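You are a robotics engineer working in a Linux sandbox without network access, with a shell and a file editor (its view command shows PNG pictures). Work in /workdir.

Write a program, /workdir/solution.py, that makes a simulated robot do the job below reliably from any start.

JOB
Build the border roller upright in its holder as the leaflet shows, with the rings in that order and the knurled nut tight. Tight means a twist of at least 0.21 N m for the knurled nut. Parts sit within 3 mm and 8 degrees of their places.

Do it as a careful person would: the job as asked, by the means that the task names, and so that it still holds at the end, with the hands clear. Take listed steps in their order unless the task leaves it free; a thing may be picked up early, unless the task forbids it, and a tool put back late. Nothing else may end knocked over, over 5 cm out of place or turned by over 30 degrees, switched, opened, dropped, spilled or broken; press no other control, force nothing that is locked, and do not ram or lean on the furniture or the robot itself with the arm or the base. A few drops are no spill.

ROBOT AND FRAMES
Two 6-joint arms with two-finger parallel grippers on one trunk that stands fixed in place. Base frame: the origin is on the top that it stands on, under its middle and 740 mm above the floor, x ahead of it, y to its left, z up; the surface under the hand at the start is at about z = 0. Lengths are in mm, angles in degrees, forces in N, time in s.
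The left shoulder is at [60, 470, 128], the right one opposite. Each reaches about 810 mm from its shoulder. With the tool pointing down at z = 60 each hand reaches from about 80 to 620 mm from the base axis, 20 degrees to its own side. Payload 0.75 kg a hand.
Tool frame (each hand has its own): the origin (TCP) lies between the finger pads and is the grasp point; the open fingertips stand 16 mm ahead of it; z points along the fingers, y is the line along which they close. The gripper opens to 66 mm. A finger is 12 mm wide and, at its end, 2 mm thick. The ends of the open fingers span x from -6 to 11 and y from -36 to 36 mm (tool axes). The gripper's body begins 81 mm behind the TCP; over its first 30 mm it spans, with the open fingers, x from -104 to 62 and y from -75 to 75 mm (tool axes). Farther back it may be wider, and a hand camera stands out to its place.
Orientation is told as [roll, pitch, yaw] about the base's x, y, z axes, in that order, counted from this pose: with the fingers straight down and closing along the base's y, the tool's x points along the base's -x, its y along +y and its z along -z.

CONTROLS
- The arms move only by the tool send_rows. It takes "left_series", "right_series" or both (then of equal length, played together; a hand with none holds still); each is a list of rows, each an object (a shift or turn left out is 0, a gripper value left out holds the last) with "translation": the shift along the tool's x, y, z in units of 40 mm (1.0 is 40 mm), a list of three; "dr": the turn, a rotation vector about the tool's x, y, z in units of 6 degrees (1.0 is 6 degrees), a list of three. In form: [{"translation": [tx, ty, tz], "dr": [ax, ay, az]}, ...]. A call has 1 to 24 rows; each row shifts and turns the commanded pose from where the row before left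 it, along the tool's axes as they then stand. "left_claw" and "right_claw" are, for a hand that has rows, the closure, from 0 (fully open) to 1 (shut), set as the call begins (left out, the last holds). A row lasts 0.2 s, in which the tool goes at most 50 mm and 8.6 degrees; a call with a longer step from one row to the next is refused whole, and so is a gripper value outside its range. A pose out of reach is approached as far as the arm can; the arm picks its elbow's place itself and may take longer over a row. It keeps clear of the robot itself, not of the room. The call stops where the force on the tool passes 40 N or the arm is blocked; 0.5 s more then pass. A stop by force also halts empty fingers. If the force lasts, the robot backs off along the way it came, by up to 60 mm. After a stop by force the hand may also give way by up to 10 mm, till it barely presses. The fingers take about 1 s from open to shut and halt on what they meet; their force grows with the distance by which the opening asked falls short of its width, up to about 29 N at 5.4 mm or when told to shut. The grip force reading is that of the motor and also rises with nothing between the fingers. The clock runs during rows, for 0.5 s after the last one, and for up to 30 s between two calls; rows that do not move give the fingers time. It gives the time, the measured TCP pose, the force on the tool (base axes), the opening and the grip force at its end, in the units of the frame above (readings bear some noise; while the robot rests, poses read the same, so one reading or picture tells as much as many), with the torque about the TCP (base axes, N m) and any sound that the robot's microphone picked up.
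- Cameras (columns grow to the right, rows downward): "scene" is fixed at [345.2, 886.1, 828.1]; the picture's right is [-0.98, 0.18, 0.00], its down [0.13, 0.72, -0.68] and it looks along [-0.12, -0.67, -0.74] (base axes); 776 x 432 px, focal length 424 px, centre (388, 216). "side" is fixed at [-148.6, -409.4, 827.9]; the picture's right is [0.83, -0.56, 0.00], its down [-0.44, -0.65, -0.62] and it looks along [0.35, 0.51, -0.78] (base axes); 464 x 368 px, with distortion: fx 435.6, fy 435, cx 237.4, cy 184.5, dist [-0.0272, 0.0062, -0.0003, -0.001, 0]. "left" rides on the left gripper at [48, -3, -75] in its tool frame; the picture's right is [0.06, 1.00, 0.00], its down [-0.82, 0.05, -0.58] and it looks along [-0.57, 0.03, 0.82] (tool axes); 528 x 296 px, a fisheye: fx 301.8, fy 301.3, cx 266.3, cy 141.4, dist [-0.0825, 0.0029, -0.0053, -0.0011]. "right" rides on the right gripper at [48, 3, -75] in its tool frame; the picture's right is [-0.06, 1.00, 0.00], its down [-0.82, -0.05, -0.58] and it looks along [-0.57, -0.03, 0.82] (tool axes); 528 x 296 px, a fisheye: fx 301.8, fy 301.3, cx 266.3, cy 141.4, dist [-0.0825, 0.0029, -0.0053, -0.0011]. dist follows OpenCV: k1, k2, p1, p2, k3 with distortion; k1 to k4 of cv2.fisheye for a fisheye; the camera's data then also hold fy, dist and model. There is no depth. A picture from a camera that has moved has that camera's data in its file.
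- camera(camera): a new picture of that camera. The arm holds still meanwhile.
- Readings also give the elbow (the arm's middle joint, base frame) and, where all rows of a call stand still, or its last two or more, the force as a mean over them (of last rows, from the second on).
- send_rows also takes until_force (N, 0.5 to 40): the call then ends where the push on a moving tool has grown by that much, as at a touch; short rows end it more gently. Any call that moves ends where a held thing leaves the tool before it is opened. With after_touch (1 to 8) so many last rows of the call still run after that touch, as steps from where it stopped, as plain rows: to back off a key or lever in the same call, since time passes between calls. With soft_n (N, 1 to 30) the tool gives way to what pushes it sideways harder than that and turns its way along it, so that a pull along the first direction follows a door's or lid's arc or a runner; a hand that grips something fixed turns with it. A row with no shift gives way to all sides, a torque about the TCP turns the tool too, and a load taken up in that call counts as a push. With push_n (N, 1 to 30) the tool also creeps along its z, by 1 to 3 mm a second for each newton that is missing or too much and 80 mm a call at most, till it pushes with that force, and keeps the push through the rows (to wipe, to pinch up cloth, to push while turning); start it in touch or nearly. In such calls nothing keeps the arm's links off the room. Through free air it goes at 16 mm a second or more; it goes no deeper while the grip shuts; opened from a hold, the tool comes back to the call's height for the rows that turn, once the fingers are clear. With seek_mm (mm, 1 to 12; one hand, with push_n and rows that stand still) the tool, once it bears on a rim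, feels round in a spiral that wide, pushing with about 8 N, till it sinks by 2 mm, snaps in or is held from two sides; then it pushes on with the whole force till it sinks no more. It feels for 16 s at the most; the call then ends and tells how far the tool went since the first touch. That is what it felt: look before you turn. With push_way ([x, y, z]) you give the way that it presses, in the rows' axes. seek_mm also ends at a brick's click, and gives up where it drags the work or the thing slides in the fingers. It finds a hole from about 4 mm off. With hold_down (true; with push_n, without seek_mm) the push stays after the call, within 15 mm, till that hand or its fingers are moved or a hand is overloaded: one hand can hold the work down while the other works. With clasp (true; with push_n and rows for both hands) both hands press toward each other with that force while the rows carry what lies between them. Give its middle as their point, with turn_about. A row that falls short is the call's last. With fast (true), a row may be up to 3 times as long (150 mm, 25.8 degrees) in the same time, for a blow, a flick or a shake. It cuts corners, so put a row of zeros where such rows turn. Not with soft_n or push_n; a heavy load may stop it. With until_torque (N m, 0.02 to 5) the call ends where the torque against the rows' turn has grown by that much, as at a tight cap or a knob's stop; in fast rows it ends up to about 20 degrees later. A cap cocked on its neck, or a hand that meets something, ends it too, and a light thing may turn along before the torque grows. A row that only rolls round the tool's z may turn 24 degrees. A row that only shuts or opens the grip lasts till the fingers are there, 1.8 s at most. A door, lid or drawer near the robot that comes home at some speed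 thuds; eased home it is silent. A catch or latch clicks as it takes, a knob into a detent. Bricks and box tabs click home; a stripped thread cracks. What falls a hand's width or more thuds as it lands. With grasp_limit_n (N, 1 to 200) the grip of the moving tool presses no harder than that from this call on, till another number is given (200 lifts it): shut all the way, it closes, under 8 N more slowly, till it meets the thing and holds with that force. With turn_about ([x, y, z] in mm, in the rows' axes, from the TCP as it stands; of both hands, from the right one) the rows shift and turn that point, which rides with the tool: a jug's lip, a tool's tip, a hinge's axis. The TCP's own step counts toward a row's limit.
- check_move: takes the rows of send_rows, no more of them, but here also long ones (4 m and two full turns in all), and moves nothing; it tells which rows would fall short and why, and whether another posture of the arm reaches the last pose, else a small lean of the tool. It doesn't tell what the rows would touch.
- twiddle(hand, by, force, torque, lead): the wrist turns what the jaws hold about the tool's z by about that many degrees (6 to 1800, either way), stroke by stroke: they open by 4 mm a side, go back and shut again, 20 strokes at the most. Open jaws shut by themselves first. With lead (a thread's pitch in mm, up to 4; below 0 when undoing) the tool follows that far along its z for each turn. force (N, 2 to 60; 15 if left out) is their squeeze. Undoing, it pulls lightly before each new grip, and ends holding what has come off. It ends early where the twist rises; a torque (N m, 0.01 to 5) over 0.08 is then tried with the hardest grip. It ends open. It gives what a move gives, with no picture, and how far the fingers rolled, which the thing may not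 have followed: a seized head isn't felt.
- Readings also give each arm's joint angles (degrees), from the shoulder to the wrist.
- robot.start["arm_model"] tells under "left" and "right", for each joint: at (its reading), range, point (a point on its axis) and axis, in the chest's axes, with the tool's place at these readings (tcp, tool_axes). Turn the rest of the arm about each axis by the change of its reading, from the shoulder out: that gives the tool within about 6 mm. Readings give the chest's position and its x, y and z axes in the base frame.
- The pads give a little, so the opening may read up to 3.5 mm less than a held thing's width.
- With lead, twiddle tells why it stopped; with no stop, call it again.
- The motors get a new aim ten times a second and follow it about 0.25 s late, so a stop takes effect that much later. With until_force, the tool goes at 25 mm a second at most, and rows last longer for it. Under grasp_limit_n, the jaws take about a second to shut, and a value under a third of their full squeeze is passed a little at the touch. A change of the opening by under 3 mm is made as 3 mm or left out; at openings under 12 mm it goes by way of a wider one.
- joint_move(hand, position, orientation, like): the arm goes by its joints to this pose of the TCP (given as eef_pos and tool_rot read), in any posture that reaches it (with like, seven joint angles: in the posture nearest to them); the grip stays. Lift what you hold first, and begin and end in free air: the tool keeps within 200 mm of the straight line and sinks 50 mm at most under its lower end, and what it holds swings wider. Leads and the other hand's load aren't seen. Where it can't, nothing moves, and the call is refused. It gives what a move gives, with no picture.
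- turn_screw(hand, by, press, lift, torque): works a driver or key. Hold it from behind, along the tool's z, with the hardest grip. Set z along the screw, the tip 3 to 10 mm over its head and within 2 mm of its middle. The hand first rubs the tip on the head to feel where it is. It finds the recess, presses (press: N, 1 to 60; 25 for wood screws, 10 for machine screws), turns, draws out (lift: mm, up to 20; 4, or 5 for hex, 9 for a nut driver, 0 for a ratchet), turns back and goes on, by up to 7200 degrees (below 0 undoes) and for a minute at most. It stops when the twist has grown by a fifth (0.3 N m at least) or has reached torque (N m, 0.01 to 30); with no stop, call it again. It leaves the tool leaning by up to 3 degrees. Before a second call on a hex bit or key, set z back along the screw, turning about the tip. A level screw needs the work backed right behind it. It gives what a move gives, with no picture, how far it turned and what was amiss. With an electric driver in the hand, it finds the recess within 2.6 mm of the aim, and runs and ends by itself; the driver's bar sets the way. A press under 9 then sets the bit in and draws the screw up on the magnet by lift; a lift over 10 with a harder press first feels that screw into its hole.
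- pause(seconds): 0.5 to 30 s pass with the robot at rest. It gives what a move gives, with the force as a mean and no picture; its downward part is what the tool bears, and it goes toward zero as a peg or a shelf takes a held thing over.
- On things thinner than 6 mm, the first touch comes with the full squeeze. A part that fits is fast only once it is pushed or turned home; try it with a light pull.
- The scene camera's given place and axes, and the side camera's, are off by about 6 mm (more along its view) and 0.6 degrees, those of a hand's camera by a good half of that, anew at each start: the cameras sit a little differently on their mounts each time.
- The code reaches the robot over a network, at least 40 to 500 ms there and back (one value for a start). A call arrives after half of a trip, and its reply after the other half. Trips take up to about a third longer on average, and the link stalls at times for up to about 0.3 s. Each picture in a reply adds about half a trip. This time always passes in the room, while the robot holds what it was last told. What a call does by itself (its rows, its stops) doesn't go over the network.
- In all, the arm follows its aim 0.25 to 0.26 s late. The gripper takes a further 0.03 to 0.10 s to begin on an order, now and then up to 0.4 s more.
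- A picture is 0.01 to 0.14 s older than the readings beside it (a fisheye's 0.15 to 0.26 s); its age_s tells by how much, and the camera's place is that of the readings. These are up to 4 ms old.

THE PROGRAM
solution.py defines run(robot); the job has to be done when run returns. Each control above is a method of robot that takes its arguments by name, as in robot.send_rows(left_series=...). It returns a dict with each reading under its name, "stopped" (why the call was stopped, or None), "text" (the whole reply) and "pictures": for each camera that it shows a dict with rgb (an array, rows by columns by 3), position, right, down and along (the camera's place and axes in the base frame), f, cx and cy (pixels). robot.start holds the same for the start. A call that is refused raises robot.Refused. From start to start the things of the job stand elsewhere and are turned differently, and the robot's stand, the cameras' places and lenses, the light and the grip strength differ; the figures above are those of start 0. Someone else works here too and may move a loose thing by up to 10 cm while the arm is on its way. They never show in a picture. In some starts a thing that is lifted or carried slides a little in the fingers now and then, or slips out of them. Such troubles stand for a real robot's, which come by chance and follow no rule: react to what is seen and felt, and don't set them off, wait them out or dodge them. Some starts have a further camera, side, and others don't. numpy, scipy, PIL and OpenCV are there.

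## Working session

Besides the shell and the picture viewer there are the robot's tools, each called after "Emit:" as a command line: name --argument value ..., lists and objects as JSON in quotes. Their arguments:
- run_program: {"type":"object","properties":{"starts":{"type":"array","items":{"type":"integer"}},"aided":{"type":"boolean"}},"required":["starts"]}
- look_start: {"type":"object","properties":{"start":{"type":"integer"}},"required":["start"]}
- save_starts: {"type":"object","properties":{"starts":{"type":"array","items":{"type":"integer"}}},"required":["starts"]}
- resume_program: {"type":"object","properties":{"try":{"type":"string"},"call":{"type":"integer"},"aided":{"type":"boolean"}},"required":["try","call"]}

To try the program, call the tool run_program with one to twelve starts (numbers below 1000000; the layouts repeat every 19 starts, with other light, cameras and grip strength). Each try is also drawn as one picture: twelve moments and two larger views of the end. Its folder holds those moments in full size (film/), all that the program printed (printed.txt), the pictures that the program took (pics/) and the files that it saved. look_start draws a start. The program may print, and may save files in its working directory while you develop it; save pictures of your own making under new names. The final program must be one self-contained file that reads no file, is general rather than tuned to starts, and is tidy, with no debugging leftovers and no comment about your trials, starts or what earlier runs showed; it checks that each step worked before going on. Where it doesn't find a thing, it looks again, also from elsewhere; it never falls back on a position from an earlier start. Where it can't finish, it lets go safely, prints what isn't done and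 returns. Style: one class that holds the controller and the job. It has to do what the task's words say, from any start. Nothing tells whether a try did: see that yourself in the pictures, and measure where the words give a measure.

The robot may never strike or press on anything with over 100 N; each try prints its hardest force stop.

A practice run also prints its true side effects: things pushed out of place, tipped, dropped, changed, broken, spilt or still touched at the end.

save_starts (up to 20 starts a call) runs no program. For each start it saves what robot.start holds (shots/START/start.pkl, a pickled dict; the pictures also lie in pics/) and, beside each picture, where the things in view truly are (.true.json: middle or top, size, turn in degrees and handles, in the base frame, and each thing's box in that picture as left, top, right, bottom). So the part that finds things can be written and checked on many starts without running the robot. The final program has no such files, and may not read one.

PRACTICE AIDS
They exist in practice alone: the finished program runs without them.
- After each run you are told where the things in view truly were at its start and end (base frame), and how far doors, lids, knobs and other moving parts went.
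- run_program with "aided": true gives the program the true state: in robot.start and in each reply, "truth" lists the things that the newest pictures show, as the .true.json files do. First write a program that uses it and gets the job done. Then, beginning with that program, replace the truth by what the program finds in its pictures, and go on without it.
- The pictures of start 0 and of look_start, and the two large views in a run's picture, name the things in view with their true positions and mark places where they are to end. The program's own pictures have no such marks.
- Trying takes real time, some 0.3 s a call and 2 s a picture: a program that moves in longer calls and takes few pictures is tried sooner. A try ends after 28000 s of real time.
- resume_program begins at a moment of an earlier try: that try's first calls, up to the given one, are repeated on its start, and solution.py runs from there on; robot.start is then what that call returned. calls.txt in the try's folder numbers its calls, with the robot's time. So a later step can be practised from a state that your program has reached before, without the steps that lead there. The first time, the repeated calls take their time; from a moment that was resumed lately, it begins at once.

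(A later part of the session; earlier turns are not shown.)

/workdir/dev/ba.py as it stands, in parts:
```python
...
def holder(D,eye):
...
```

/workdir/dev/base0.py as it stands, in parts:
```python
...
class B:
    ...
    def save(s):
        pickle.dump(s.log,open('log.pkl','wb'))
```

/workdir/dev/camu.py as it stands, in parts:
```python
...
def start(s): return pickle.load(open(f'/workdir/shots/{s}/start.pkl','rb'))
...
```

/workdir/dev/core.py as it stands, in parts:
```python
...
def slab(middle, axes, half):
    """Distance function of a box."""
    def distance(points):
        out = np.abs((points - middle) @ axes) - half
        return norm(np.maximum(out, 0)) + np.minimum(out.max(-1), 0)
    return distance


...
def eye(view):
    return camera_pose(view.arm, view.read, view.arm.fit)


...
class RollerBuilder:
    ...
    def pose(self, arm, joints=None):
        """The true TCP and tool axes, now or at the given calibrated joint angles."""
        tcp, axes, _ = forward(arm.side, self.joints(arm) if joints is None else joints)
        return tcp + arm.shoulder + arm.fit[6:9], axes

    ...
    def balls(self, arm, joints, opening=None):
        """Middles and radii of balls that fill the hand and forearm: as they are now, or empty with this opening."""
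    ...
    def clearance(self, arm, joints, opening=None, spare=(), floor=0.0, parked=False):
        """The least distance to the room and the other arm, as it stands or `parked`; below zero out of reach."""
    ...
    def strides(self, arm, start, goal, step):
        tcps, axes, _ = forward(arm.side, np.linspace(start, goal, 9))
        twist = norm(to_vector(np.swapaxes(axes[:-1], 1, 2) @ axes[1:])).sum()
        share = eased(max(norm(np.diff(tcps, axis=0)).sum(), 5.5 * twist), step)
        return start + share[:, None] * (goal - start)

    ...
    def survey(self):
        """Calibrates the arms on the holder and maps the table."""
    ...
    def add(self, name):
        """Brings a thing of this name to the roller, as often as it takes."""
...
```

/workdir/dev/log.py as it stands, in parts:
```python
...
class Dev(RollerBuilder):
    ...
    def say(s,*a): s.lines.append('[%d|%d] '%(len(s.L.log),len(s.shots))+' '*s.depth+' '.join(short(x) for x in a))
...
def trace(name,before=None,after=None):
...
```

```bash
cd /workdir; sed -n 1440,1789p solution.py
```

```text
    def measure_held(self, arm):
        """Measures how the load sits in the fingers; gives how well the picture bears that out, 0 if it is gone."""
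        view = self.look(arm)
        if not self.holds(arm):
            return 0.0
        thing = arm.held
        tcp, tool = self.pose(arm)
        place, axes = self.carried(arm)
        across = tool[:, 1]
        axis = unit(axes[:, 2] - across * (axes[:, 2] @ across))
        middle = place + thing.height / 2 * axes[:, 2]
        thing.place = middle - across * ((middle - tcp) @ across) - thing.height / 2 * axis
        thing.axes = np.stack([np.cross(across, axis), across, axis], 1)
        score = snap_near(thing, [view], IN_HAND, SLIDES_IN_HAND)
        if score > 0.6:
            if thing.name not in ("nut", "spindle"):
                read_hole(thing, [view])
            self.note_grip(arm, thing)
        if thing.name == "nut" and norm(place - self.rim()) < 20:
            self.locate_stud(view)
        return score

    def locate_stud(self, view):
        """Corrects the spindle's place by the top end disc, as the hand that brings the nut sees it."""
        seat = self.spindle.place * [1, 1, 0] + (self.stack_top() - self.stack[-1].height) * UP
        disc = new_part("end disc", seat, self.spindle.axes)
        score = snap(disc, [view], (3, 3, 0.5, 0, 0, 0), (8, 4, 2.5))
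        if score > 0.5 and norm((disc.place - self.holder.place)[:2]) < 5:
            self.spindle.place = np.r_[disc.place[:2], self.spindle.place[2]]

    def set_down(self, arm, place, axes):
        """Puts the load down on the table in a pose; tells whether it did."""
        turns = self.alike(arm.held, axes)
        costs = self.table_cost(arm, arm.held, arm.grip, place, turns)
        if not np.isfinite(costs.min()):
            return False
        axes = turns[costs.argmin()]
        tcp, tool = self.tool_pose(place, axes, arm.grip)
        if not self.travel(arm, self.solve(arm, tcp + 30 * UP, tool), 25):
            return False
        if self.upward_force(arm) < 2 * TOUCH:  # a load that has slid down in the fingers may stand already
            self.lower(arm, tcp - UP, tool, 4)
        if not self.holds(arm):
            return False
        thing = self.let_go(arm, self.jaw_width(arm.held))
        thing.place, thing.axes = place, axes
        self.loose.append(thing)
        self.withdraw(arm, self.standoff(thing))
        return True

    def empty_hand(self, arm):
        """Puts a load aside on the table, or looks where it fell if it has slipped out."""
        thing = arm.held
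        if self.holds(arm):
            places, turns, costs = self.free_poses(thing, self.carried(arm)[1])
            costs = costs + self.table_cost(arm, thing, arm.grip, places, turns)
            for i in np.argsort(costs)[:min(np.isfinite(costs).sum(), 30):10]:
                if self.holds(arm) and self.set_down(arm, places[i], turns[i]):
                    return
        if self.holds(arm):
            self.shift(arm, -self.carried(arm)[0][2] * UP[None], until_force=12)
        self.search(self.let_go(arm).place)

    # ---------------------------------------------------------------- building

    def best_goal(self, arm):
        """The axes in which to bring the load to the roller, best near how it is held now; None if none does."""
        goals = self.goals(arm, arm.held)
        apart = np.abs(self.solve(arm, *self.tool_pose(self.rim(), goals, arm.grip)) - self.joints(arm)).max(-1)
        costs = self.roller_cost(arm, arm.held, arm.grip, goals) + np.minimum(apart, 60) / 15 + apart / 200
        return goals[costs.argmin()] if np.isfinite(costs.min()) else None

    def over_rim(self, arm, goal, height=None):
        """The tool's pose with the load at a height over the roller's rim, or where it is lined up."""
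        if height is None:
            height = HOVER if self.spindle else 2 * HOVER
        return self.tool_pose(self.rim() + height * UP, goal, arm.grip)

    def hover(self, arm):
        """Lines the load up precisely over the roller's rim; gives its axes there, or None."""
        goal = self.best_goal(arm)
        if goal is None or not self.travel(arm, self.solve(arm, *self.over_rim(arm, goal)), 30):
            return None
        if self.measure_held(arm) < SEEN or (goal := self.best_goal(arm)) is None:
            return None
        tcp, axes = self.over_rim(arm, goal)
        if norm(to_vector(self.pose(arm)[1].T @ axes)) > 20:
            self.travel(arm, self.solve(arm, tcp, axes), 25)
        else:
            self.line(arm, tcp, axes, 6)
        self.settle(arm, tcp, axes, 0.9)
        return goal if self.holds(arm) else None

    def ease_in(self, arm, goal, depth):
        """Lowers the load to a depth under the rim, with a wriggle where it catches; tells whether it got there."""
        tcp, axes = self.over_rim(arm, goal, -depth)
        if self.lower(arm, tcp, axes, 4, 4) > 3.5 and self.holds(arm):
            share = np.sin(np.linspace(0, np.pi, 24))
            steps = turn(2, np.linspace(0, 900, 24))[..., 0] * 6 * share[:, None]
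            self.shift(arm, steps, 9 * share * np.sin(np.arange(24) * 0.9), (self.rim() - tcp) * [1, 1, 0])
        return self.holds(arm) and self.pose(arm)[0][2] - tcp[2] < 3.5

    def engage(self, arm, depths):
        """Lines the load up and eases it under the rim by each of the depths; gives its axes, or None."""
        for _ in range(4):
            goal = self.hover(arm)
            if goal is None or all(self.ease_in(arm, goal, depth) for depth in depths):
                return goal
            self.line(arm, *self.over_rim(arm, goal), 8, free=False)
        return None

    def start_nut(self, arm):
        """Feels for the stud so lightly that the nut does not tip; tells whether it is seen to sink onto it."""
        for x, y in ((0, 0), (-2, 0), (2, 0), (0, 2), (0, -2), (0, 0)):
            goal = self.hover(arm)
            if goal is None:
                return False
            tcp, axes = self.over_rim(arm, goal, -7)
            if self.creep(arm, tcp + axes @ [x, y, 0], 10) < 4.5 and self.measure_held(arm) > 0.6:
                miss = self.carried(arm)[0] - self.rim()
                if norm(miss[:2]) < 4 and miss[2] < -2:
                    return True
            self.line(arm, *self.over_rim(arm, goal), 8, free=False)
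        return False

    def side_views(self, arm, target, count):
        """Pictures that look at a place aslant, and so show how high things sit; the other arm helps out if need be."""
        for arm in (arm, self.other(arm)):
            options = self.viewpoints(arm, target, (170, 200, 230), (-25, -15, -5, 65, 75), (-20, 0, 20))
            if views := self.look_round(arm, options[:len(options) // 2 + 2], count):
                break
        return views

    def seat_spindle(self, arm):
        """Stands the spindle in the holder; tells whether it is seen to sit there."""
        seat = self.holder.place + SEAT * UP
        goal = self.engage(arm, [13])
        if goal is None:
            return False
        self.lower(arm, *self.tool_pose(seat - 3 * UP, goal, arm.grip), 6)
        spindle = self.let_go(arm)
        spindle.place, spindle.axes = seat, goal
        self.loose.append(spindle)
        self.withdraw(arm, 95)
        seen = new_spindle(seat, goal)
        score = snap(seen, self.side_views(arm, seat + 90 * UP, 2), (1, 1, 3, 1, 1, 1))
        if score > 0.5 and norm(seen.place - seat) < 3:
            self.loose, self.spindle = without(self.loose, spindle), spindle
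            self.fixtures.append(spindle)
            return True
        self.search(seat)
        return False

    def lowest_reach(self, arm, goal):
        """How low the hand can take its load down the spindle, which it then meets with its body."""
        heights = np.arange(self.stack_top(), SEAT + STUD_TOP)
        places = self.spindle.place * [1, 1, 0] + heights[:, None] * UP
        room = self.clearance(arm, self.solve(arm, *self.tool_pose(places, goal, arm.grip)), FULL_OPENING, self.stack)
        return heights[min(np.flatnonzero(np.r_[True, room < 4])[-1], len(heights) - 1)]

    def thread(self, arm):
        """Slides a ring, spacer or end disc onto the spindle; tells whether it sits on the stack."""
        goal = self.engage(arm, np.unique(np.minimum([9, 23, 33], self.rim()[2] - self.stack_top())))
        if goal is None:
            return not self.holds(arm) and self.check_stack(arm, self.let_go(arm), False)
        low = self.spindle.place * [1, 1, 0] + self.lowest_reach(arm, goal) * UP
        self.lower(arm, *self.tool_pose(low, goal, arm.grip), 12, 8)
        hand = self.over_rim(arm, goal)
        part = self.let_go(arm)
        self.line(arm, *hand, 15)
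        return self.check_stack(arm, part, True)

    def height_over_stack(self, arm, part):
        """Looks for a part along the spindle; gives the gap under it, or None if it does not show there."""
        seat = self.spindle.place * [1, 1, 0] + self.stack_top() * UP
        views = []
        for count, least in ((1, 0.7), (3, 0.55), (4, 0.5)):
            views += self.side_views(arm if count < 4 else self.other(arm), seat + part.height * UP, count)
            fits = [(0.0, seat)]
            for rise in np.arange(0, SEAT + STUD_TOP - seat[2] + 2, 5):
                part.place, part.axes = seat + rise * UP, self.spindle.axes
                score = snap(part, views, STACKED, (4, 2.5))
                if part.place[2] > seat[2] - 4.5 and part.name in names_for(face_colour(part, views)):
                    fits.append((score, part.place))
            score, part.place = max(fits, key=lambda fit: fit[0])
            if score > least and (count > 1 or abs(part.place[2] - seat[2]) < 3):
                return part.place[2] - seat[2]
        part.place = seat
        return None

    def check_stack(self, arm, part, threaded):
        """Adds a part that has left the hand to the stack if it sits there, or to the loose things if it hangs higher.

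        One that was felt to be `threaded` sits there too if it shows neither on the spindle nor on the table.
        """
        released, others = part.place, len(self.known(part.name))
        gap = self.height_over_stack(arm, part) if norm((released - self.spindle.place)[:2]) < 30 else None
        if gap is None:
            self.search(released)
            if not threaded or len(self.known(part.name)) > others:
                return False
        seated = gap is None or gap < 4
        (self.stack if seated else self.loose).append(part)
        return seated

    def twist(self, arm, readings=1):
        """The torque that the wrist bears against tightening, as a mean of some readings."""
        replies = [self.now] + [self.send(arm, [{}] * 2) for _ in range(readings - 1)]
        torque = np.mean([reply[arm.name + "_torque"] for reply in replies], axis=0)
        return -torque @ forward(arm.side, arm.read)[1][:, 2]

    def regrip(self, arm, wrist, press=0.0):
        """Opens, turns the wrist to an angle and grips the nut again, clear of the end disc or `press` mm lower."""
        leaning = self.nut_lean(arm)
        tcp = self.spindle.place * [1, 1, 0] + (self.stack_top() + 8.5) * UP + 12 * leaning[:, 2]
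        for _ in range(4):
            self.set_opening(arm, FULL_OPENING)
            self.roll(arm, wrist - arm.side * arm.aim[5])
            self.settle(arm, tcp, leaning @ turn(2, heading(self.pose(arm)[1][:, 1]) - 90) @ DOWN, 1.3, 2.5)
            if press:
                self.set_opening(arm, ON_DISC)
                self.shift(arm, (tcp[2] - press - self.pose(arm)[0][2]) * UP[None])
            self.set_opening(arm, 0, grasp_limit_n=200)
            if self.holds(arm) and (press or abs(self.pose(arm)[0][2] - tcp[2]) < 2.7):
                break
        return self.holds(arm)

    def stroke(self, arm, idle, goal):
        """Turns the nut till the wrist bears the twist `goal` or the pads slip; gives the most that it bore.

        `idle` gathers the readings of the freely running nut, which show the wrist's own friction.
        """
        width, middle, most = arm.opening, self.pose(arm)[0], 0.0
        while most < goal and (room := STROKE - arm.side * arm.aim[5]) > 4:
            free = goal == SNUG and most < 0.1
            stopped = self.roll(arm, min(room, 40 if free else 5))
            reading, friction = self.twist(arm), np.median(idle)
            if reading > friction + max(goal - 0.12, 0.1):
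                reading = self.twist(arm, 5)
            elif free:
                idle.append(reading)
            width, most = max(width, arm.opening), max(most, reading - friction)
            drifted = most > 0.12 and norm((self.pose(arm)[0] - middle)[:2]) > 3
            if stopped or drifted or arm.opening < width - 0.75:  # a hand that slipped on would drag the nut back
                break
        return most

    def run_down(self, arm, idle):
        """Turns the nut till it binds; gives how many strokes it ran free, or None if it does not bind."""
        for count in range(16):
            self.shift(arm, -2 * UP[None])
            if self.stroke(arm, idle, SNUG) >= SNUG:
                return count
            if not self.regrip(arm, -STROKE):
                break
        return None

    def drive_home(self, arm, idle):
        """Turns the nut on to its seat, till three grips in a row have met a firm stop at once.

        The end disc jams the nut well before that, so the fingertips press the disc down meanwhile.
        """
        firm = 0
        for wrist, press in 4 * ((-STROKE, 14), (-100, 11), (-45, 17)):
            if self.regrip(arm, wrist, press):
                most = self.stroke(arm, idle, FIRM)
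                firm = firm + (most >= FIRM) if arm.side * arm.aim[5] - wrist < 50 else 0
                self.set_opening(arm, ON_DISC)
            self.shift(arm, press * UP[None])
            if firm == 3:
                break

    def prove(self, arm, idle):
        """Twists the nut alone somewhat harder than is asked for; gives the most that it bore."""
        borne = 0.0
        for goal in TIGHT * np.linspace(1.4, 1.05, 8):
            if borne < goal and self.regrip(arm, -STROKE):
                borne = max(borne, self.stroke(arm, idle, goal))
        return borne

    def screw_on(self, arm):
        """Sets the nut on the stud and tightens it; tells whether it is seen to sit on the stack."""
        if not self.start_nut(arm):
            return False
        idle, borne = [0.04] * 3, 0.0
        free = self.run_down(arm, idle)
        for _ in range(2):
            if free is not None and free < 3:  # a nut that binds so soon sits askew on the thread
                for _ in range(free + 2):
                    self.regrip(arm, STROKE)
                    self.roll(arm, -2 * STROKE)
                self.regrip(arm, -STROKE)
                free = self.run_down(arm, idle)
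        if free is not None:
            self.drive_home(arm, idle)
            borne = self.prove(arm, idle)
        nut = self.let_go(arm)
        self.withdraw(arm, 12)
        if self.check_stack(arm, nut, borne > SNUG):
            if borne < TIGHT:
                raise RuntimeError(f"the nut was seen to bear only {borne:.2f} N m")
            return True
        if borne > SNUG:
            raise RuntimeError("the nut binds, but is not seen to sit on the end disc")
        return False

    def add(self, name):
        """Brings a thing of this name to the roller, as often as it takes."""
        mount = {"spindle": self.seat_spindle, "nut": self.screw_on}.get(name, self.thread)
        failures, shunned = [], []
        for _ in range(14):
            things = [thing for thing in self.loose if self.on_spindle(thing)] or self.find(name, shunned)
            if not things:
                raise RuntimeError(f"no {name} was found")
            way = self.plan(things, failures)
            if not np.isfinite(way.cost):
                if not without(self.find(name, 3 * [thing.place for thing in things]), *things):
                    raise RuntimeError(f"the {name} is out of reach")
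                continue
            way.tool = way.thing.axes @ way.grip[1]
            shunned.append(way.thing.place)
            if self.pick(way.arm, way.thing, way.grip):
                if way.relay and self.set_down(way.arm, *way.relay):
                    continue
                if not way.relay and mount(way.arm):
                    return
            failures.append(way)
            if way.arm.held:
                self.empty_hand(way.arm)
        raise RuntimeError(f"the {name} would not go on")

    def build(self):
        """Does the job, and leaves both hands empty and clear whatever happens."""
        steps = ["spindle", *LEAFLET_ORDER, "nut"]
        try:
            self.survey()
            while steps:
                self.add(steps[0])
                steps.pop(0)
        except Exception as trouble:
            print(f"Stopped: {trouble}. Not done: {', '.join(steps)}.")
        for arm in self.arms:
            with suppress(self.robot.Refused):
                if arm.held:
                    self.empty_hand(arm)
                self.park(arm)


def run(robot):
    RollerBuilder(robot).build()
```

```bash
cd /workdir; cat dev/t5.py; cat dev/build.py; ls runs | tail -30; ls runs/065_start112; sed -n 125,160p runs/065_start112/calls.txt | cut -c1-200
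```

```text
def run(robot):
    b=Dev(robot);t0=time.time()
    try: b.build()
    except Exception: b.say(traceback.format_exc());print('CRASH')
    b.say('real',time.time()-t0,'cpu',time.process_time());b.save()
import sys,glob,os
# build.py [tail.py] : concatenates the pieces into solution.py
src='/workdir/src/'
parts=sorted(glob.glob(src+'p[0-8]*.py'))
txt=''.join(open(p).read() for p in parts)
open('/workdir/dev/core.py','w').write(txt)
if len(sys.argv)>1:
    txt+='\n\n'+open('/workdir/dev/log.py').read()+'\n\n'+''.join(open(a).read() for a in sys.argv[1:])
else: txt+=open(src+'p9_run.py').read()
open('/workdir/solution.py','w').write(txt)
compile(txt,'solution.py','exec');print(len(txt.split('\n')),'lines')
055_start95
056_start95
057_start100
058_start95
059_start100
060_start100
061_start95
062_start95
063_start95
064_start100
065_start108
065_start109
065_start110
065_start111
065_start112
065_start113
065_start114
065_start115
065_start116
065_start117
065_start119
065_start120
066_start111
067_start112
068_start120
069_start109
070_start110
071_start111
072_start112
073_start116
calls.txt
film
film.png
pics
printed.txt
solution.py
125 229.6 s send_rows
126 230.3 s send_rows
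127 231.1 s send_rows
128 231.1 s camera
129 236.5 s send_rows
130 237.3 s send_rows
131 237.3 s camera
132 251.5 s send_rows
133 254.2 s send_rows
134 255.0 s send_rows
135 255.1 s camera
136 256.3 s send_rows
137 258.8 s send_rows
138 260.8 s send_rows
139 262.0 s send_rows
140 263.1 s send_rows
141 265.1 s send_rows
142 265.8 s send_rows
143 265.9 s camera
144 270.7 s send_rows
145 271.4 s send_rows
146 271.5 s camera
147 273.6 s send_rows
148 276.2 s send_rows
149 281.6 s send_rows
150 283.1 s send_rows
151 284.5 s send_rows
152 285.2 s send_rows
153 285.3 s camera
154 286.7 s send_rows
155 287.6 s send_rows
156 290.1 s send_rows
157 295.5 s send_rows
158 297.1 s send_rows
159 298.4 s send_rows
160 299.2 s send_rows
```

```bash
cd /workdir; cat dev/log.py; ls runs/065_start112/pics | sed -n 1,80p | tr '\n' ' '
```

```text
import pickle,time,traceback
np.set_printoptions(precision=1,suppress=True,linewidth=200)
def wrap(angle,period=360.0): return (angle+period/2)%period-period/2
class Logged:
    def __init__(s,robot):
        s.r=robot;s.start=robot.start;s.Refused=robot.Refused;s.log=[];s.truth={};s.dev=None
    def __getattr__(s,name):
        def f(**k):
            o=getattr(s.r,name)(**k)
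            if o.get('truth'): s.truth=o['truth']
            s.log.append((name,k,{a:b for a,b in o.items() if a!='pictures'}))
            odd=[l for l in o['text'].split('\n') if l and not l.startswith(('left_','right_','chest','clock','left joints','right joints','truth')) and not l.strip().startswith('stops so far')]
            if (odd or o.get('stopped')) and name not in('camera',) and s.dev: s.dev.say('!!',name,o.get('stopped'),' / '.join(odd)[:330])
            return o
        return f
TN={'dot ring':'blue ring','diamond ring':'red ring','bar ring':'yellow ring','cross ring':'green ring','knurled nut':'nut'}
def short(x):
    if isinstance(x,(float,np.floating)): return '%.2f'%x
    if isinstance(x,SimpleNamespace): return getattr(x,'name','ns')
    if isinstance(x,np.ndarray) and x.ndim>1: return 'M'
    if isinstance(x,(list,tuple)): return '('+','.join(short(y) for y in x)+')'
    return str(x)
class Dev(RollerBuilder):
    def __init__(s,robot):
        s.L=Logged(robot);s.shots=[];s.tag='survey';s.lines=[];s.depth=0;s.states={};super().__init__(s.L);s.L.dev=s
    def say(s,*a): s.lines.append('[%d|%d] '%(len(s.L.log),len(s.shots))+' '*s.depth+' '.join(short(x) for x in a))
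    def photograph(s,arm):
        v=super().photograph(arm)
        s.shots.append(dict(hand=arm.name,tag=s.tag,pic=dict(rgb=v.rgb),read=v.read,now={k:x for k,x in s.now.items() if k!='pictures'},truth=s.L.truth,call=len(s.L.log),fit=arm.fit.copy(),rising=arm.rising.copy(),things=s.state(),held=arm.held and (arm.held.name,arm.grip)));return v
    def state(s): return [(t.name,t.place.copy(),t.axes.copy()) for t in s.loose if t is not None]
    def true(s,t):
        "truth minus belief, relative to the holder, for a thing"
        T=[x for x in s.L.truth or [] if TN.get(x['name'],x['name'])==t.name]
        if not T: return ''
        h=np.round(s.holder.place/10)*10;h=np.array([180+50*round((h[0]-180)/50),50*round(h[1]/50),0])
        mid=t.place+t.axes[:,2]*t.height/2-s.holder.place+h
        x=min(T,key=lambda x:norm(x['centre']-mid))
        return 'TRUE-EST %s dyaw %.0f tilt %s/%.1f'%(x['centre']-mid,wrap(x['yaw']-heading(t.axes[:,0])+heading(s.holder.axes[:,0]),90),x['tilt'],lean(t.axes[:,2]))
    def snapshot(s):
        th=lambda t:(t.name,t.place,t.axes)
        return dict(arms=[dict(fit=a.fit,aim=a.aim,rising=a.rising,extra_lag=a.extra_lag.copy(),sight=a.sight,grip=a.grip,mount=a.mount,held=a.held and th(a.held)) for a in s.arms],holder=(s.holder.place,s.holder.axes),spindle=s.spindle and th(s.spindle),loose=[th(t) for t in s.loose],stack=[th(t) for t in s.stack],leaflet=(s.fixtures[1].place,s.fixtures[1].axes) if hasattr(s.fixtures[1],'place') else None)
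    def save(s,**k):
        T={}
        for x in s.shots:
            if x['tag']=='survey':
                for t in x['truth'] or []: T[(t['name'],tuple(t['centre']))]=t
        pickle.dump(dict(start=s.L.start,shots=s.shots,truth=list(T.values()),log=s.L.log,fits=[a.fit for a in s.arms],holder=s.holder and (s.holder.place,s.holder.axes),states=s.states,base=getattr(s,'base',0),**k),open('data.pkl','wb'))
        open('notes.txt','w').write('\n'.join(s.lines)+'\n')
def trace(name,before=None,after=None):
    base=getattr(RollerBuilder,name)
    def f(s,*a,**k):
        m=before(s,*a) if before else None
        s.depth+=1
        try: r=base(s,*a,**k)
        finally: s.depth-=1
        x=after(s,r,m,*a) if after else [r]
        if x is not None: s.say(name,*x)
        return r
    setattr(Dev,name,f)
def _err(s,arm,tcp): return s.pose(arm)[0]-tcp
def _add(s,name):
    s.tag=name;s.say('=====',name);s.states[len(s.L.log)]=s.snapshot()
trace('add',_add,lambda s,r,m,*a:None)
trace('survey',None,lambda s,r,m:[s.holder.place,[t.name for t in s.loose],s.arms[0].fit,s.arms[1].fit])
trace('calibrate');trace('check_stack');trace('height_over_stack',lambda s,*a:len(s.shots),lambda s,r,m,arm,p:[r,'views',len(s.shots)-m,s.true(p)])
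trace('plan',lambda s,*a:time.time(),lambda s,r,m,*a:[r.thing.place,r.cost,'%.1fs'%(time.time()-m)]+([r.arm.name,'lean',lean((r.thing.axes@r.grip[1])[:,2]),'relay',r.relay and r.relay[0]] if np.isfinite(r.cost) else []))
trace('confirm',lambda s,t,v:t.place,lambda s,r,m,t,v:[r,support(t,[v]),t.place-m,s.true(t)])
trace('settle',lambda s,*a:len(s.L.log),lambda s,r,m,arm,tcp,*a:[len(s.L.log)-m,_err(s,arm,tcp)])
trace('lower',lambda s,*a:len(s.L.log),lambda s,r,m,arm,tcp,*a:[len(s.L.log)-m,'z',tcp[2],_err(s,arm,tcp),'F',np.array(s.now[arm.name+'_ft_force'])])
trace('measure_held',lambda s,arm:s.carried(arm),lambda s,r,m,arm:[r>0,r,arm.opening]+(['moved',(arm.held.place-m[0])@s.pose(arm)[1],'tilt',to_vector(arm.held.axes@m[1].T)@s.pose(arm)[1],s.true(arm.held)] if r else []))
trace('travel',None,lambda s,r,m,arm,goal,*a:None if r else ['FAILED',arm.name,s.joints(arm),goal])
trace('ease_in',None,lambda s,r,m,*a:None if r else ['FAILED'])
trace('search',None,lambda s,r,m,p:[p,[t.name for t in s.loose]])
trace('twist',None,lambda s,r,m,arm,n=1:[n,r,'j6 %.0f'%arm.read[5],'z %.1f'%s.pose(arm)[0][2],arm.opening] if n>1 else None)
trace('regrip',lambda s,*a:s.states.__setitem__(len(s.L.log),s.snapshot()),lambda s,r,m,arm,w,*a:[r,s.pose(arm)[0]-s.holder.place,arm.opening,s.now[arm.name+'_gripper_force']])
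for n in('stroke','run_down','drive_home','prove','screw_on','pick','set_down','empty_hand','seat_spindle','thread','lowest_reach'): trace(n)
def _hover(s,r,m,arm):
    s.states[len(s.L.log)]=s.snapshot();return [r is not None,s.joints(arm)]
trace('hover',None,_hover)
trace('locate_stud',lambda s,v:s.spindle.place,lambda s,r,m,v:[s.spindle.place-m]);trace('start_nut',None,lambda s,r,m,arm:[r,s.carried(arm)[0]-s.rim()]);trace('creep',lambda s,*a:len(s.L.log),lambda s,r,m,arm,tcp,f:[len(s.L.log)-m,r,_err(s,arm,tcp),'F',np.array(s.now[arm.name+'_ft_force'])])
def make(name,place,axes): return new_spindle(place,axes) if name=='spindle' else new_part(name,place,axes)
def restore(s,S):
    for a,d in zip(s.arms,S['arms']):
        for k,v in d.items(): setattr(a,k,v)
        a.held=d['held'] and make(*d['held'])
    s.holder=new_holder(*S['holder']);s.spindle=S['spindle'] and make(*S['spindle']);s.loose=[make(*t) for t in S['loose']];s.stack=[make(*t) for t in S['stack']]
    place,sl=S['leaflet'];axes=sl@turn(1,-LEAFLET_SLANT)
    leaf=SimpleNamespace(place=place,axes=sl,solids=[slab(place+sl@[60,0,150],sl,np.array([64,216,156])),slab(place+axes@[120,0,20],axes,np.array([90,216,20]))])
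    s.fixtures=[s.holder,leaf,SimpleNamespace(solids=[slab(s.holder.place+[80,150,0],np.eye(3),np.array([36,36,32]))])]+([s.spindle] if s.spindle else [])
def last_reply(D,n): return [l[2] for l in D['log'][:n] if 'left_tool_rot' in l[2]][-1]
def resumed(robot,runs):
    "runs: {(run,call)}; picks the one whose readings match"
    now=robot.start if 'left_eef_pos' in robot.start else robot.pause(seconds=0.5)
    for run,call in runs:
        D=pickle.load(open(f'/workdir/runs/{run}/data.pkl','rb'));n=call-D.get('base',0);L=last_reply(D,n)
        if max(norm(np.subtract(L[k],now[k])) for k in('left_eef_pos','right_eef_pos'))<4: break
    else: raise Exception('no match')
    class R:
        start=D['start'];Refused=robot.Refused
        def __getattr__(s,k): return getattr(robot,k)
    b=Dev(R());restore(b,D['states'][max(k for k in D['states'] if k<=n)]);b.take_readings(now);b.base=call+(now is not robot.start);return b
000_left.json 000_left.png 000_right.json 000_right.png 000_scene.json 000_scene.png 000_side.json 000_side.png 008_left.json 008_left.png 012_left.json 012_left.png 016_left.json 016_left.png 019_left.json 019_left.png 023_left.json 023_left.png 027_left.json 027_left.png 030_left.json 030_left.png 034_left.json 034_left.png 038_left.json 038_left.png 044_right.json 044_right.png 048_right.json 048_right.png 052_right.json 052_right.png 055_right.json 055_right.png 059_right.json 059_right.png 063_right.json 063_right.png 066_right.json 066_right.png 070_right.json 070_right.png 074_right.json 074_right.png 079_right.json 079_right.png 083_right.json 083_right.png 086_right.json 086_right.png 091_right.json 091_right.png 095_right.json 095_right.png 098_right.json 098_right.png 105_left.json 105_left.png 108_left.json 108_left.png 112_left.json 112_left.png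 117_left.json 117_left.png 120_left.json 120_left.png 123_left.json 123_left.png 128_left.json 128_left.png 131_left.json 131_left.png 138_left.json 138_left.png 141_left.json 141_left.png 147_right.json 147_right.png 150_right.json 150_right.png 
```

```bash
cd /workdir/dev; cat > t24.py <<'EOF'
def _route(s,r,m,arm,goal):
    if not arm.held or r is None: return None
    path=np.vstack([s.strides(arm,a,b,14) for a,b in zip(r,r[1:])])
    blk=slab(s.holder.place+[80,150,0],np.eye(3),np.array([35,35,32]))
    mid,rad=s.balls(arm,path)
    d=(blk(mid)-rad).min(-1)
    low=(mid[...,2]-rad).min(-1)
    return ['corners',len(r),'tcp',[s.pose(arm,c)[0] for c in r],'block gap',d,'lowest',low,'room',s.clearance(arm,path)]
trace('route',None,_route)
def run(robot):
    b=Dev(robot);t0=time.time()
    try:
        b.survey()
        for sol in b.fixtures[2].solids:
            b.say('clutter at block',np.array([sol(b.holder.place+np.array([80+x,150+y,20.])) for x,y in ((0,0),(35,0),(-35,0),(0,35),(0,-35))]))
        b.add('spindle')
    except Exception: b.say(traceback.format_exc());print('CRASH')
    b.say('real',time.time()-t0,'cpu',time.process_time());b.save()
EOF
python3 build.py t24.py
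```

```text
1909 lines
```

Emit:
run_program --starts '[112]' --aided true

```text
start 112: the program ran to its end; ended at 298 s after 166 calls; force stops 0; side effects: none; picture: runs/074_start112/film.png
truly, at the start (base frame, mm): spindle middle [477.0, 326.0, 79.0], turned 12.0 degrees; end disc middle [422.0, -251.0, 5.0], turned 108.0 degrees; dot ring middle [225.0, 39.0, 8.0], turned -19.0 degrees; spacer middle [349.0, -89.0, 5.0], turned 140.0 degrees; diamond ring middle [425.0, -344.0, 8.0], turned 135.0 degrees; spacer middle [197.0, 309.0, 5.0], turned 144.0 degrees; bar ring middle [366.0, -168.0, 8.0], turned 62.0 degrees; spacer middle [360.0, 249.0, 5.0], turned -175.0 degrees; cross ring middle [407.0, 21.0, 8.0], turned 54.0 degrees; end disc middle [272.0, -216.0, 5.0], turned 128.0 degrees; knurled nut middle [526.0, -286.0, 6.0], turned 107.0 degrees; spindle block middle [410.0, 150.0, 16.0], turned -90.0 degrees; leaflet middle [634.0, -21.0, 133.0], turned -92.0 degrees; sealed dye bottle middle [700.0, -400.0, 55.0], turned -93.0 degrees
truly, at the end (base frame, mm): spindle middle [330.0, 0.0, 89.0], turned 0.0 degrees; end disc middle [422.0, -251.0, 5.0], turned 108.0 degrees; dot ring middle [225.0, 39.0, 8.0], turned -19.0 degrees; spacer middle [349.0, -89.0, 5.0], turned 140.0 degrees; diamond ring middle [425.0, -344.0, 8.0], turned 135.0 degrees; spacer middle [197.0, 309.0, 5.0], turned 144.0 degrees; bar ring middle [366.0, -168.0, 8.0], turned 62.0 degrees; spacer middle [360.0, 249.0, 5.0], turned -175.0 degrees; cross ring middle [458.0, -61.0, 8.0], turned 59.0 degrees; end disc middle [272.0, -216.0, 5.0], turned 128.0 degrees; knurled nut middle [526.0, -286.0, 6.0], turned 107.0 degrees; spindle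 block middle [410.0, 150.0, 16.0], turned -90.0 degrees; leaflet middle [634.0, -21.0, 133.0], turned -92.0 degrees
```

```bash
cd /workdir; cp final_v3.py solution.py; cat runs/074_start112/notes.txt | cut -c1-900
```

```text
[101|30]  calibrate True
[131|38] survey [332.6   0.1   0. ] (yellow ring,end disc,blue ring,end disc,red ring,spacer,spacer,green ring,spacer,nut,spindle) [ 0.9  0.3 -0.6 -2.6 -0.6 -0.2 -0.1 -1.7 -0.8 -1.3  0.2  3.6 -0.1  0.4  0.3] [ 0.6  0.2 -0.2 -2.  -0.5 -2.   0.2  1.7  0.3 -1.2 -1.6  1.  -0.5  0.2  0.1]
[131|38] clutter at block [-10.   -0.4  -1.6  -1.9  -0.1]
[131|38] clutter at block [268.8 247.  292.1 245.9 297.4]
[131|38] ===== spindle
[131|38]  plan [481.4 325.9   0. ] 1.00 0.2s left lean 10.00 relay None
[135|39]   confirm True 0.91 [ 0.4 -0.8  0. ] TRUE-EST [-2.2  1.1  0.5] dyaw 1 tilt 0/0.0
[140|39]   settle 3 [ 0.3 -0.8  0.4]
[141|39]   lower 1 z 92.16 [-1.2 -0.9 -0.5] F [ 0.9 -1.   4.6]
[146|40]   measure_held True 0.79 13.70 moved [-0.3 -0.4 -1.3] tilt [-0.2 -0.5 -0. ] TRUE-EST [-1.3  0.6 -0.3] dyaw -0 tilt 0/0.5
[146|40]  pick True
[146|40]     route corners 4 tcp ([481.4 324.5 121.7],[481.4 324.5 121.7],[332.2   0.3 169.2],[332.2   0.3 136.3]) block gap [131.3 131.3 131.3 127.5 119.8 108.3  97.   85.9  74.7  63.2  52.1  41.9  33.4  27.7  26.2  26.2  26.9  28.3  30.   31.7  34.2  39.4  46.6  54.9  63.8  73.1  82.4  92.5 103.2 114.5 122.3 126.2 124.9
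 122.3 118.9 116.6 115.2] lowest [31.3 31.3 31.3 32.1 33.7 36.  38.2 40.5 42.6 44.8 46.9 48.9 50.9 52.9 54.8 56.7 58.5 60.3 62.  63.7 65.3 66.9 68.4 69.9 71.3 72.7 74.1 75.3 76.6 77.7 78.5 78.8 75.2 67.9 56.9 49.6 45.9] room [31.3 31.3 31.3 32.1 33.7 36.  38.2 40.5 42.6 44.8 46.9 41.6 33.7 28.8 27.9 28.1 28.8 30.3 32.  33.7 36.1 41.2 48.1 56.3 57.5 53.3 46.3 42.4 42.2 43.3 44.1 44.4 40.8 33.5 22.5 15.2 11.5]
[149|41]    measure_held True 0.85 13.70 moved [ 3.1  0.2 -2.2] tilt [0.1 1.6 0. ] TRUE-EST [ 1.6  0.2 -5.3] dyaw 0 tilt 1/1.8
[153|41]    settle 3 [-0.5 -0.7  0.8]
[153|41]   hover True [63.4 35.9 54.9 -9.8 84.3 63.7]
[154|41]    lower 1 z 109.11 [-2.4 -0.5 -0.4] F [-0.5 -1.6  1.3]
[155|41]   lower 1 z 94.71 [-1.7 -0.5  8.2] F [-0.5 -1.2 12.4]
[166|43]  seat_spindle True
[166|43] real 250.41 cpu 23.66
```

```bash
cd /workdir; cat > solution.py <<'EOF'
def run(robot):
    r = robot.pause(seconds=0.5)
    print(r["left_eef_pos"], r["left_tool_rot"], r["left_opening"], r["right_eef_pos"], r["right_opening"])
    print(robot.start.get("stopped"))
    t = robot.camera(camera="scene")["truth"]
    for x in t:
        if x["name"] in ("spindle", "spindle block", "cross ring"):
            print(x["name"], x["centre"], x["yaw"], x["tilt"])
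EOF
```

```text
(no output)
```

Emit:
resume_program --try "065_start112" --call 144 --aided true

```text
start 112: the program ran to its end; ended at 272 s after 2 calls; force stops 0; side effects: wk roller spindle is still touched; picture: runs/075_start112/film.png
truly, at the start (base frame, mm): spindle middle [477.0, 326.0, 79.0], turned 12.0 degrees; end disc middle [422.0, -251.0, 5.0], turned 108.0 degrees; dot ring middle [225.0, 39.0, 8.0], turned -19.0 degrees; spacer middle [349.0, -89.0, 5.0], turned 140.0 degrees; diamond ring middle [425.0, -344.0, 8.0], turned 135.0 degrees; spacer middle [197.0, 309.0, 5.0], turned 144.0 degrees; bar ring middle [366.0, -168.0, 8.0], turned 62.0 degrees; spacer middle [360.0, 249.0, 5.0], turned -175.0 degrees; cross ring middle [407.0, 21.0, 8.0], turned 54.0 degrees; end disc middle [272.0, -216.0, 5.0], turned 128.0 degrees; knurled nut middle [526.0, -286.0, 6.0], turned 107.0 degrees; spindle block middle [410.0, 150.0, 16.0], turned -90.0 degrees; leaflet middle [634.0, -21.0, 133.0], turned -92.0 degrees; sealed dye bottle middle [700.0, -400.0, 55.0], turned -93.0 degrees
truly, at the end (base frame, mm): spindle middle [328.0, 1.0, 95.0], turned -1.0 degrees; end disc middle [422.0, -251.0, 5.0], turned 108.0 degrees; dot ring middle [225.0, 39.0, 8.0], turned -19.0 degrees; spacer middle [349.0, -89.0, 5.0], turned 140.0 degrees; diamond ring middle [425.0, -344.0, 8.0], turned 135.0 degrees; spacer middle [197.0, 309.0, 5.0], turned 144.0 degrees; bar ring middle [366.0, -168.0, 8.0], turned 62.0 degrees; spacer middle [360.0, 249.0, 5.0], turned -175.0 degrees; cross ring middle [407.0, 21.0, 8.0], turned 54.0 degrees; end disc middle [272.0, -216.0, 5.0], turned 128.0 degrees; knurled nut middle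 [526.0, -286.0, 6.0], turned 107.0 degrees; spindle block middle [392.0, 139.0, 16.0], turned -98.0 degrees; leaflet middle [634.0, -21.0, 133.0], turned -92.0 degrees
[328.1, 6.1, 136.8] [-0.3, -7.3, 0.4] 13.7 [231.9, -466.1, 311.5] 65.9
None
spindle [328.0, 1.0, 95.0] -1.0 2
cross ring [407.0, 21.0, 8.0] 54.0 0
spindle block [392.0, 139.0, 16.0] -98.0 0
```

Emit:
resume_program --try "065_start112" --call 142 --aided true

```text
start 112: the program ran to its end; ended at 267 s after 2 calls; force stops 0; side effects: wk roller spindle is still touched; picture: runs/076_start112/film.png
truly, at the start (base frame, mm): spindle middle [477.0, 326.0, 79.0], turned 12.0 degrees; end disc middle [422.0, -251.0, 5.0], turned 108.0 degrees; dot ring middle [225.0, 39.0, 8.0], turned -19.0 degrees; spacer middle [349.0, -89.0, 5.0], turned 140.0 degrees; diamond ring middle [425.0, -344.0, 8.0], turned 135.0 degrees; spacer middle [197.0, 309.0, 5.0], turned 144.0 degrees; bar ring middle [366.0, -168.0, 8.0], turned 62.0 degrees; spacer middle [360.0, 249.0, 5.0], turned -175.0 degrees; cross ring middle [407.0, 21.0, 8.0], turned 54.0 degrees; end disc middle [272.0, -216.0, 5.0], turned 128.0 degrees; knurled nut middle [526.0, -286.0, 6.0], turned 107.0 degrees; spindle block middle [410.0, 150.0, 16.0], turned -90.0 degrees; leaflet middle [634.0, -21.0, 133.0], turned -92.0 degrees; sealed dye bottle middle [700.0, -400.0, 55.0], turned -93.0 degrees
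truly, at the end (base frame, mm): spindle middle [476.0, 326.0, 82.0], turned 14.0 degrees; end disc middle [422.0, -251.0, 5.0], turned 108.0 degrees; dot ring middle [225.0, 39.0, 8.0], turned -19.0 degrees; spacer middle [349.0, -89.0, 5.0], turned 140.0 degrees; diamond ring middle [425.0, -344.0, 8.0], turned 135.0 degrees; spacer middle [197.0, 309.0, 5.0], turned 144.0 degrees; bar ring middle [366.0, -168.0, 8.0], turned 62.0 degrees; spacer middle [360.0, 249.0, 5.0], turned -175.0 degrees; cross ring middle [407.0, 21.0, 8.0], turned 54.0 degrees; end disc middle [272.0, -216.0, 5.0], turned 128.0 degrees; knurled nut middle [526.0, -286.0, 6.0], turned 107.0 degrees; spindle block middle [410.0, 150.0, 16.0], turned -90.0 degrees; striped fabric bolt middle [670.0, 500.0, 25.0], turned 2.0 degrees; leaflet middle [634.0, -21.0, 133.0], turned -92.0 degrees
[475.9, 328.3, 121.5] [-1.4, -7.4, 16.4] 13.7 [231.9, -466.0, 311.5] 65.9
None
spindle [476.0, 326.0, 82.0] 14.0 1
cross ring [407.0, 21.0, 8.0] 54.0 0
spindle block [410.0, 150.0, 16.0] -90.0 0
```

```bash
cd /workdir; cp final_v3.py solution.py; cat runs/075*/printed.txt runs/076*/printed.txt
```

```text
[328.1, 6.1, 136.8] [-0.3, -7.3, 0.4] 13.7 [231.9, -466.1, 311.5] 65.9
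None
spindle [328.0, 1.0, 95.0] -1.0 2
cross ring [407.0, 21.0, 8.0] 54.0 0
spindle block [392.0, 139.0, 16.0] -98.0 0
[475.9, 328.3, 121.5] [-1.4, -7.4, 16.4] 13.7 [231.9, -466.0, 311.5] 65.9
None
spindle [476.0, 326.0, 82.0] 14.0 1
cross ring [407.0, 21.0, 8.0] 54.0 0
spindle block [410.0, 150.0, 16.0] -90.0 0
```

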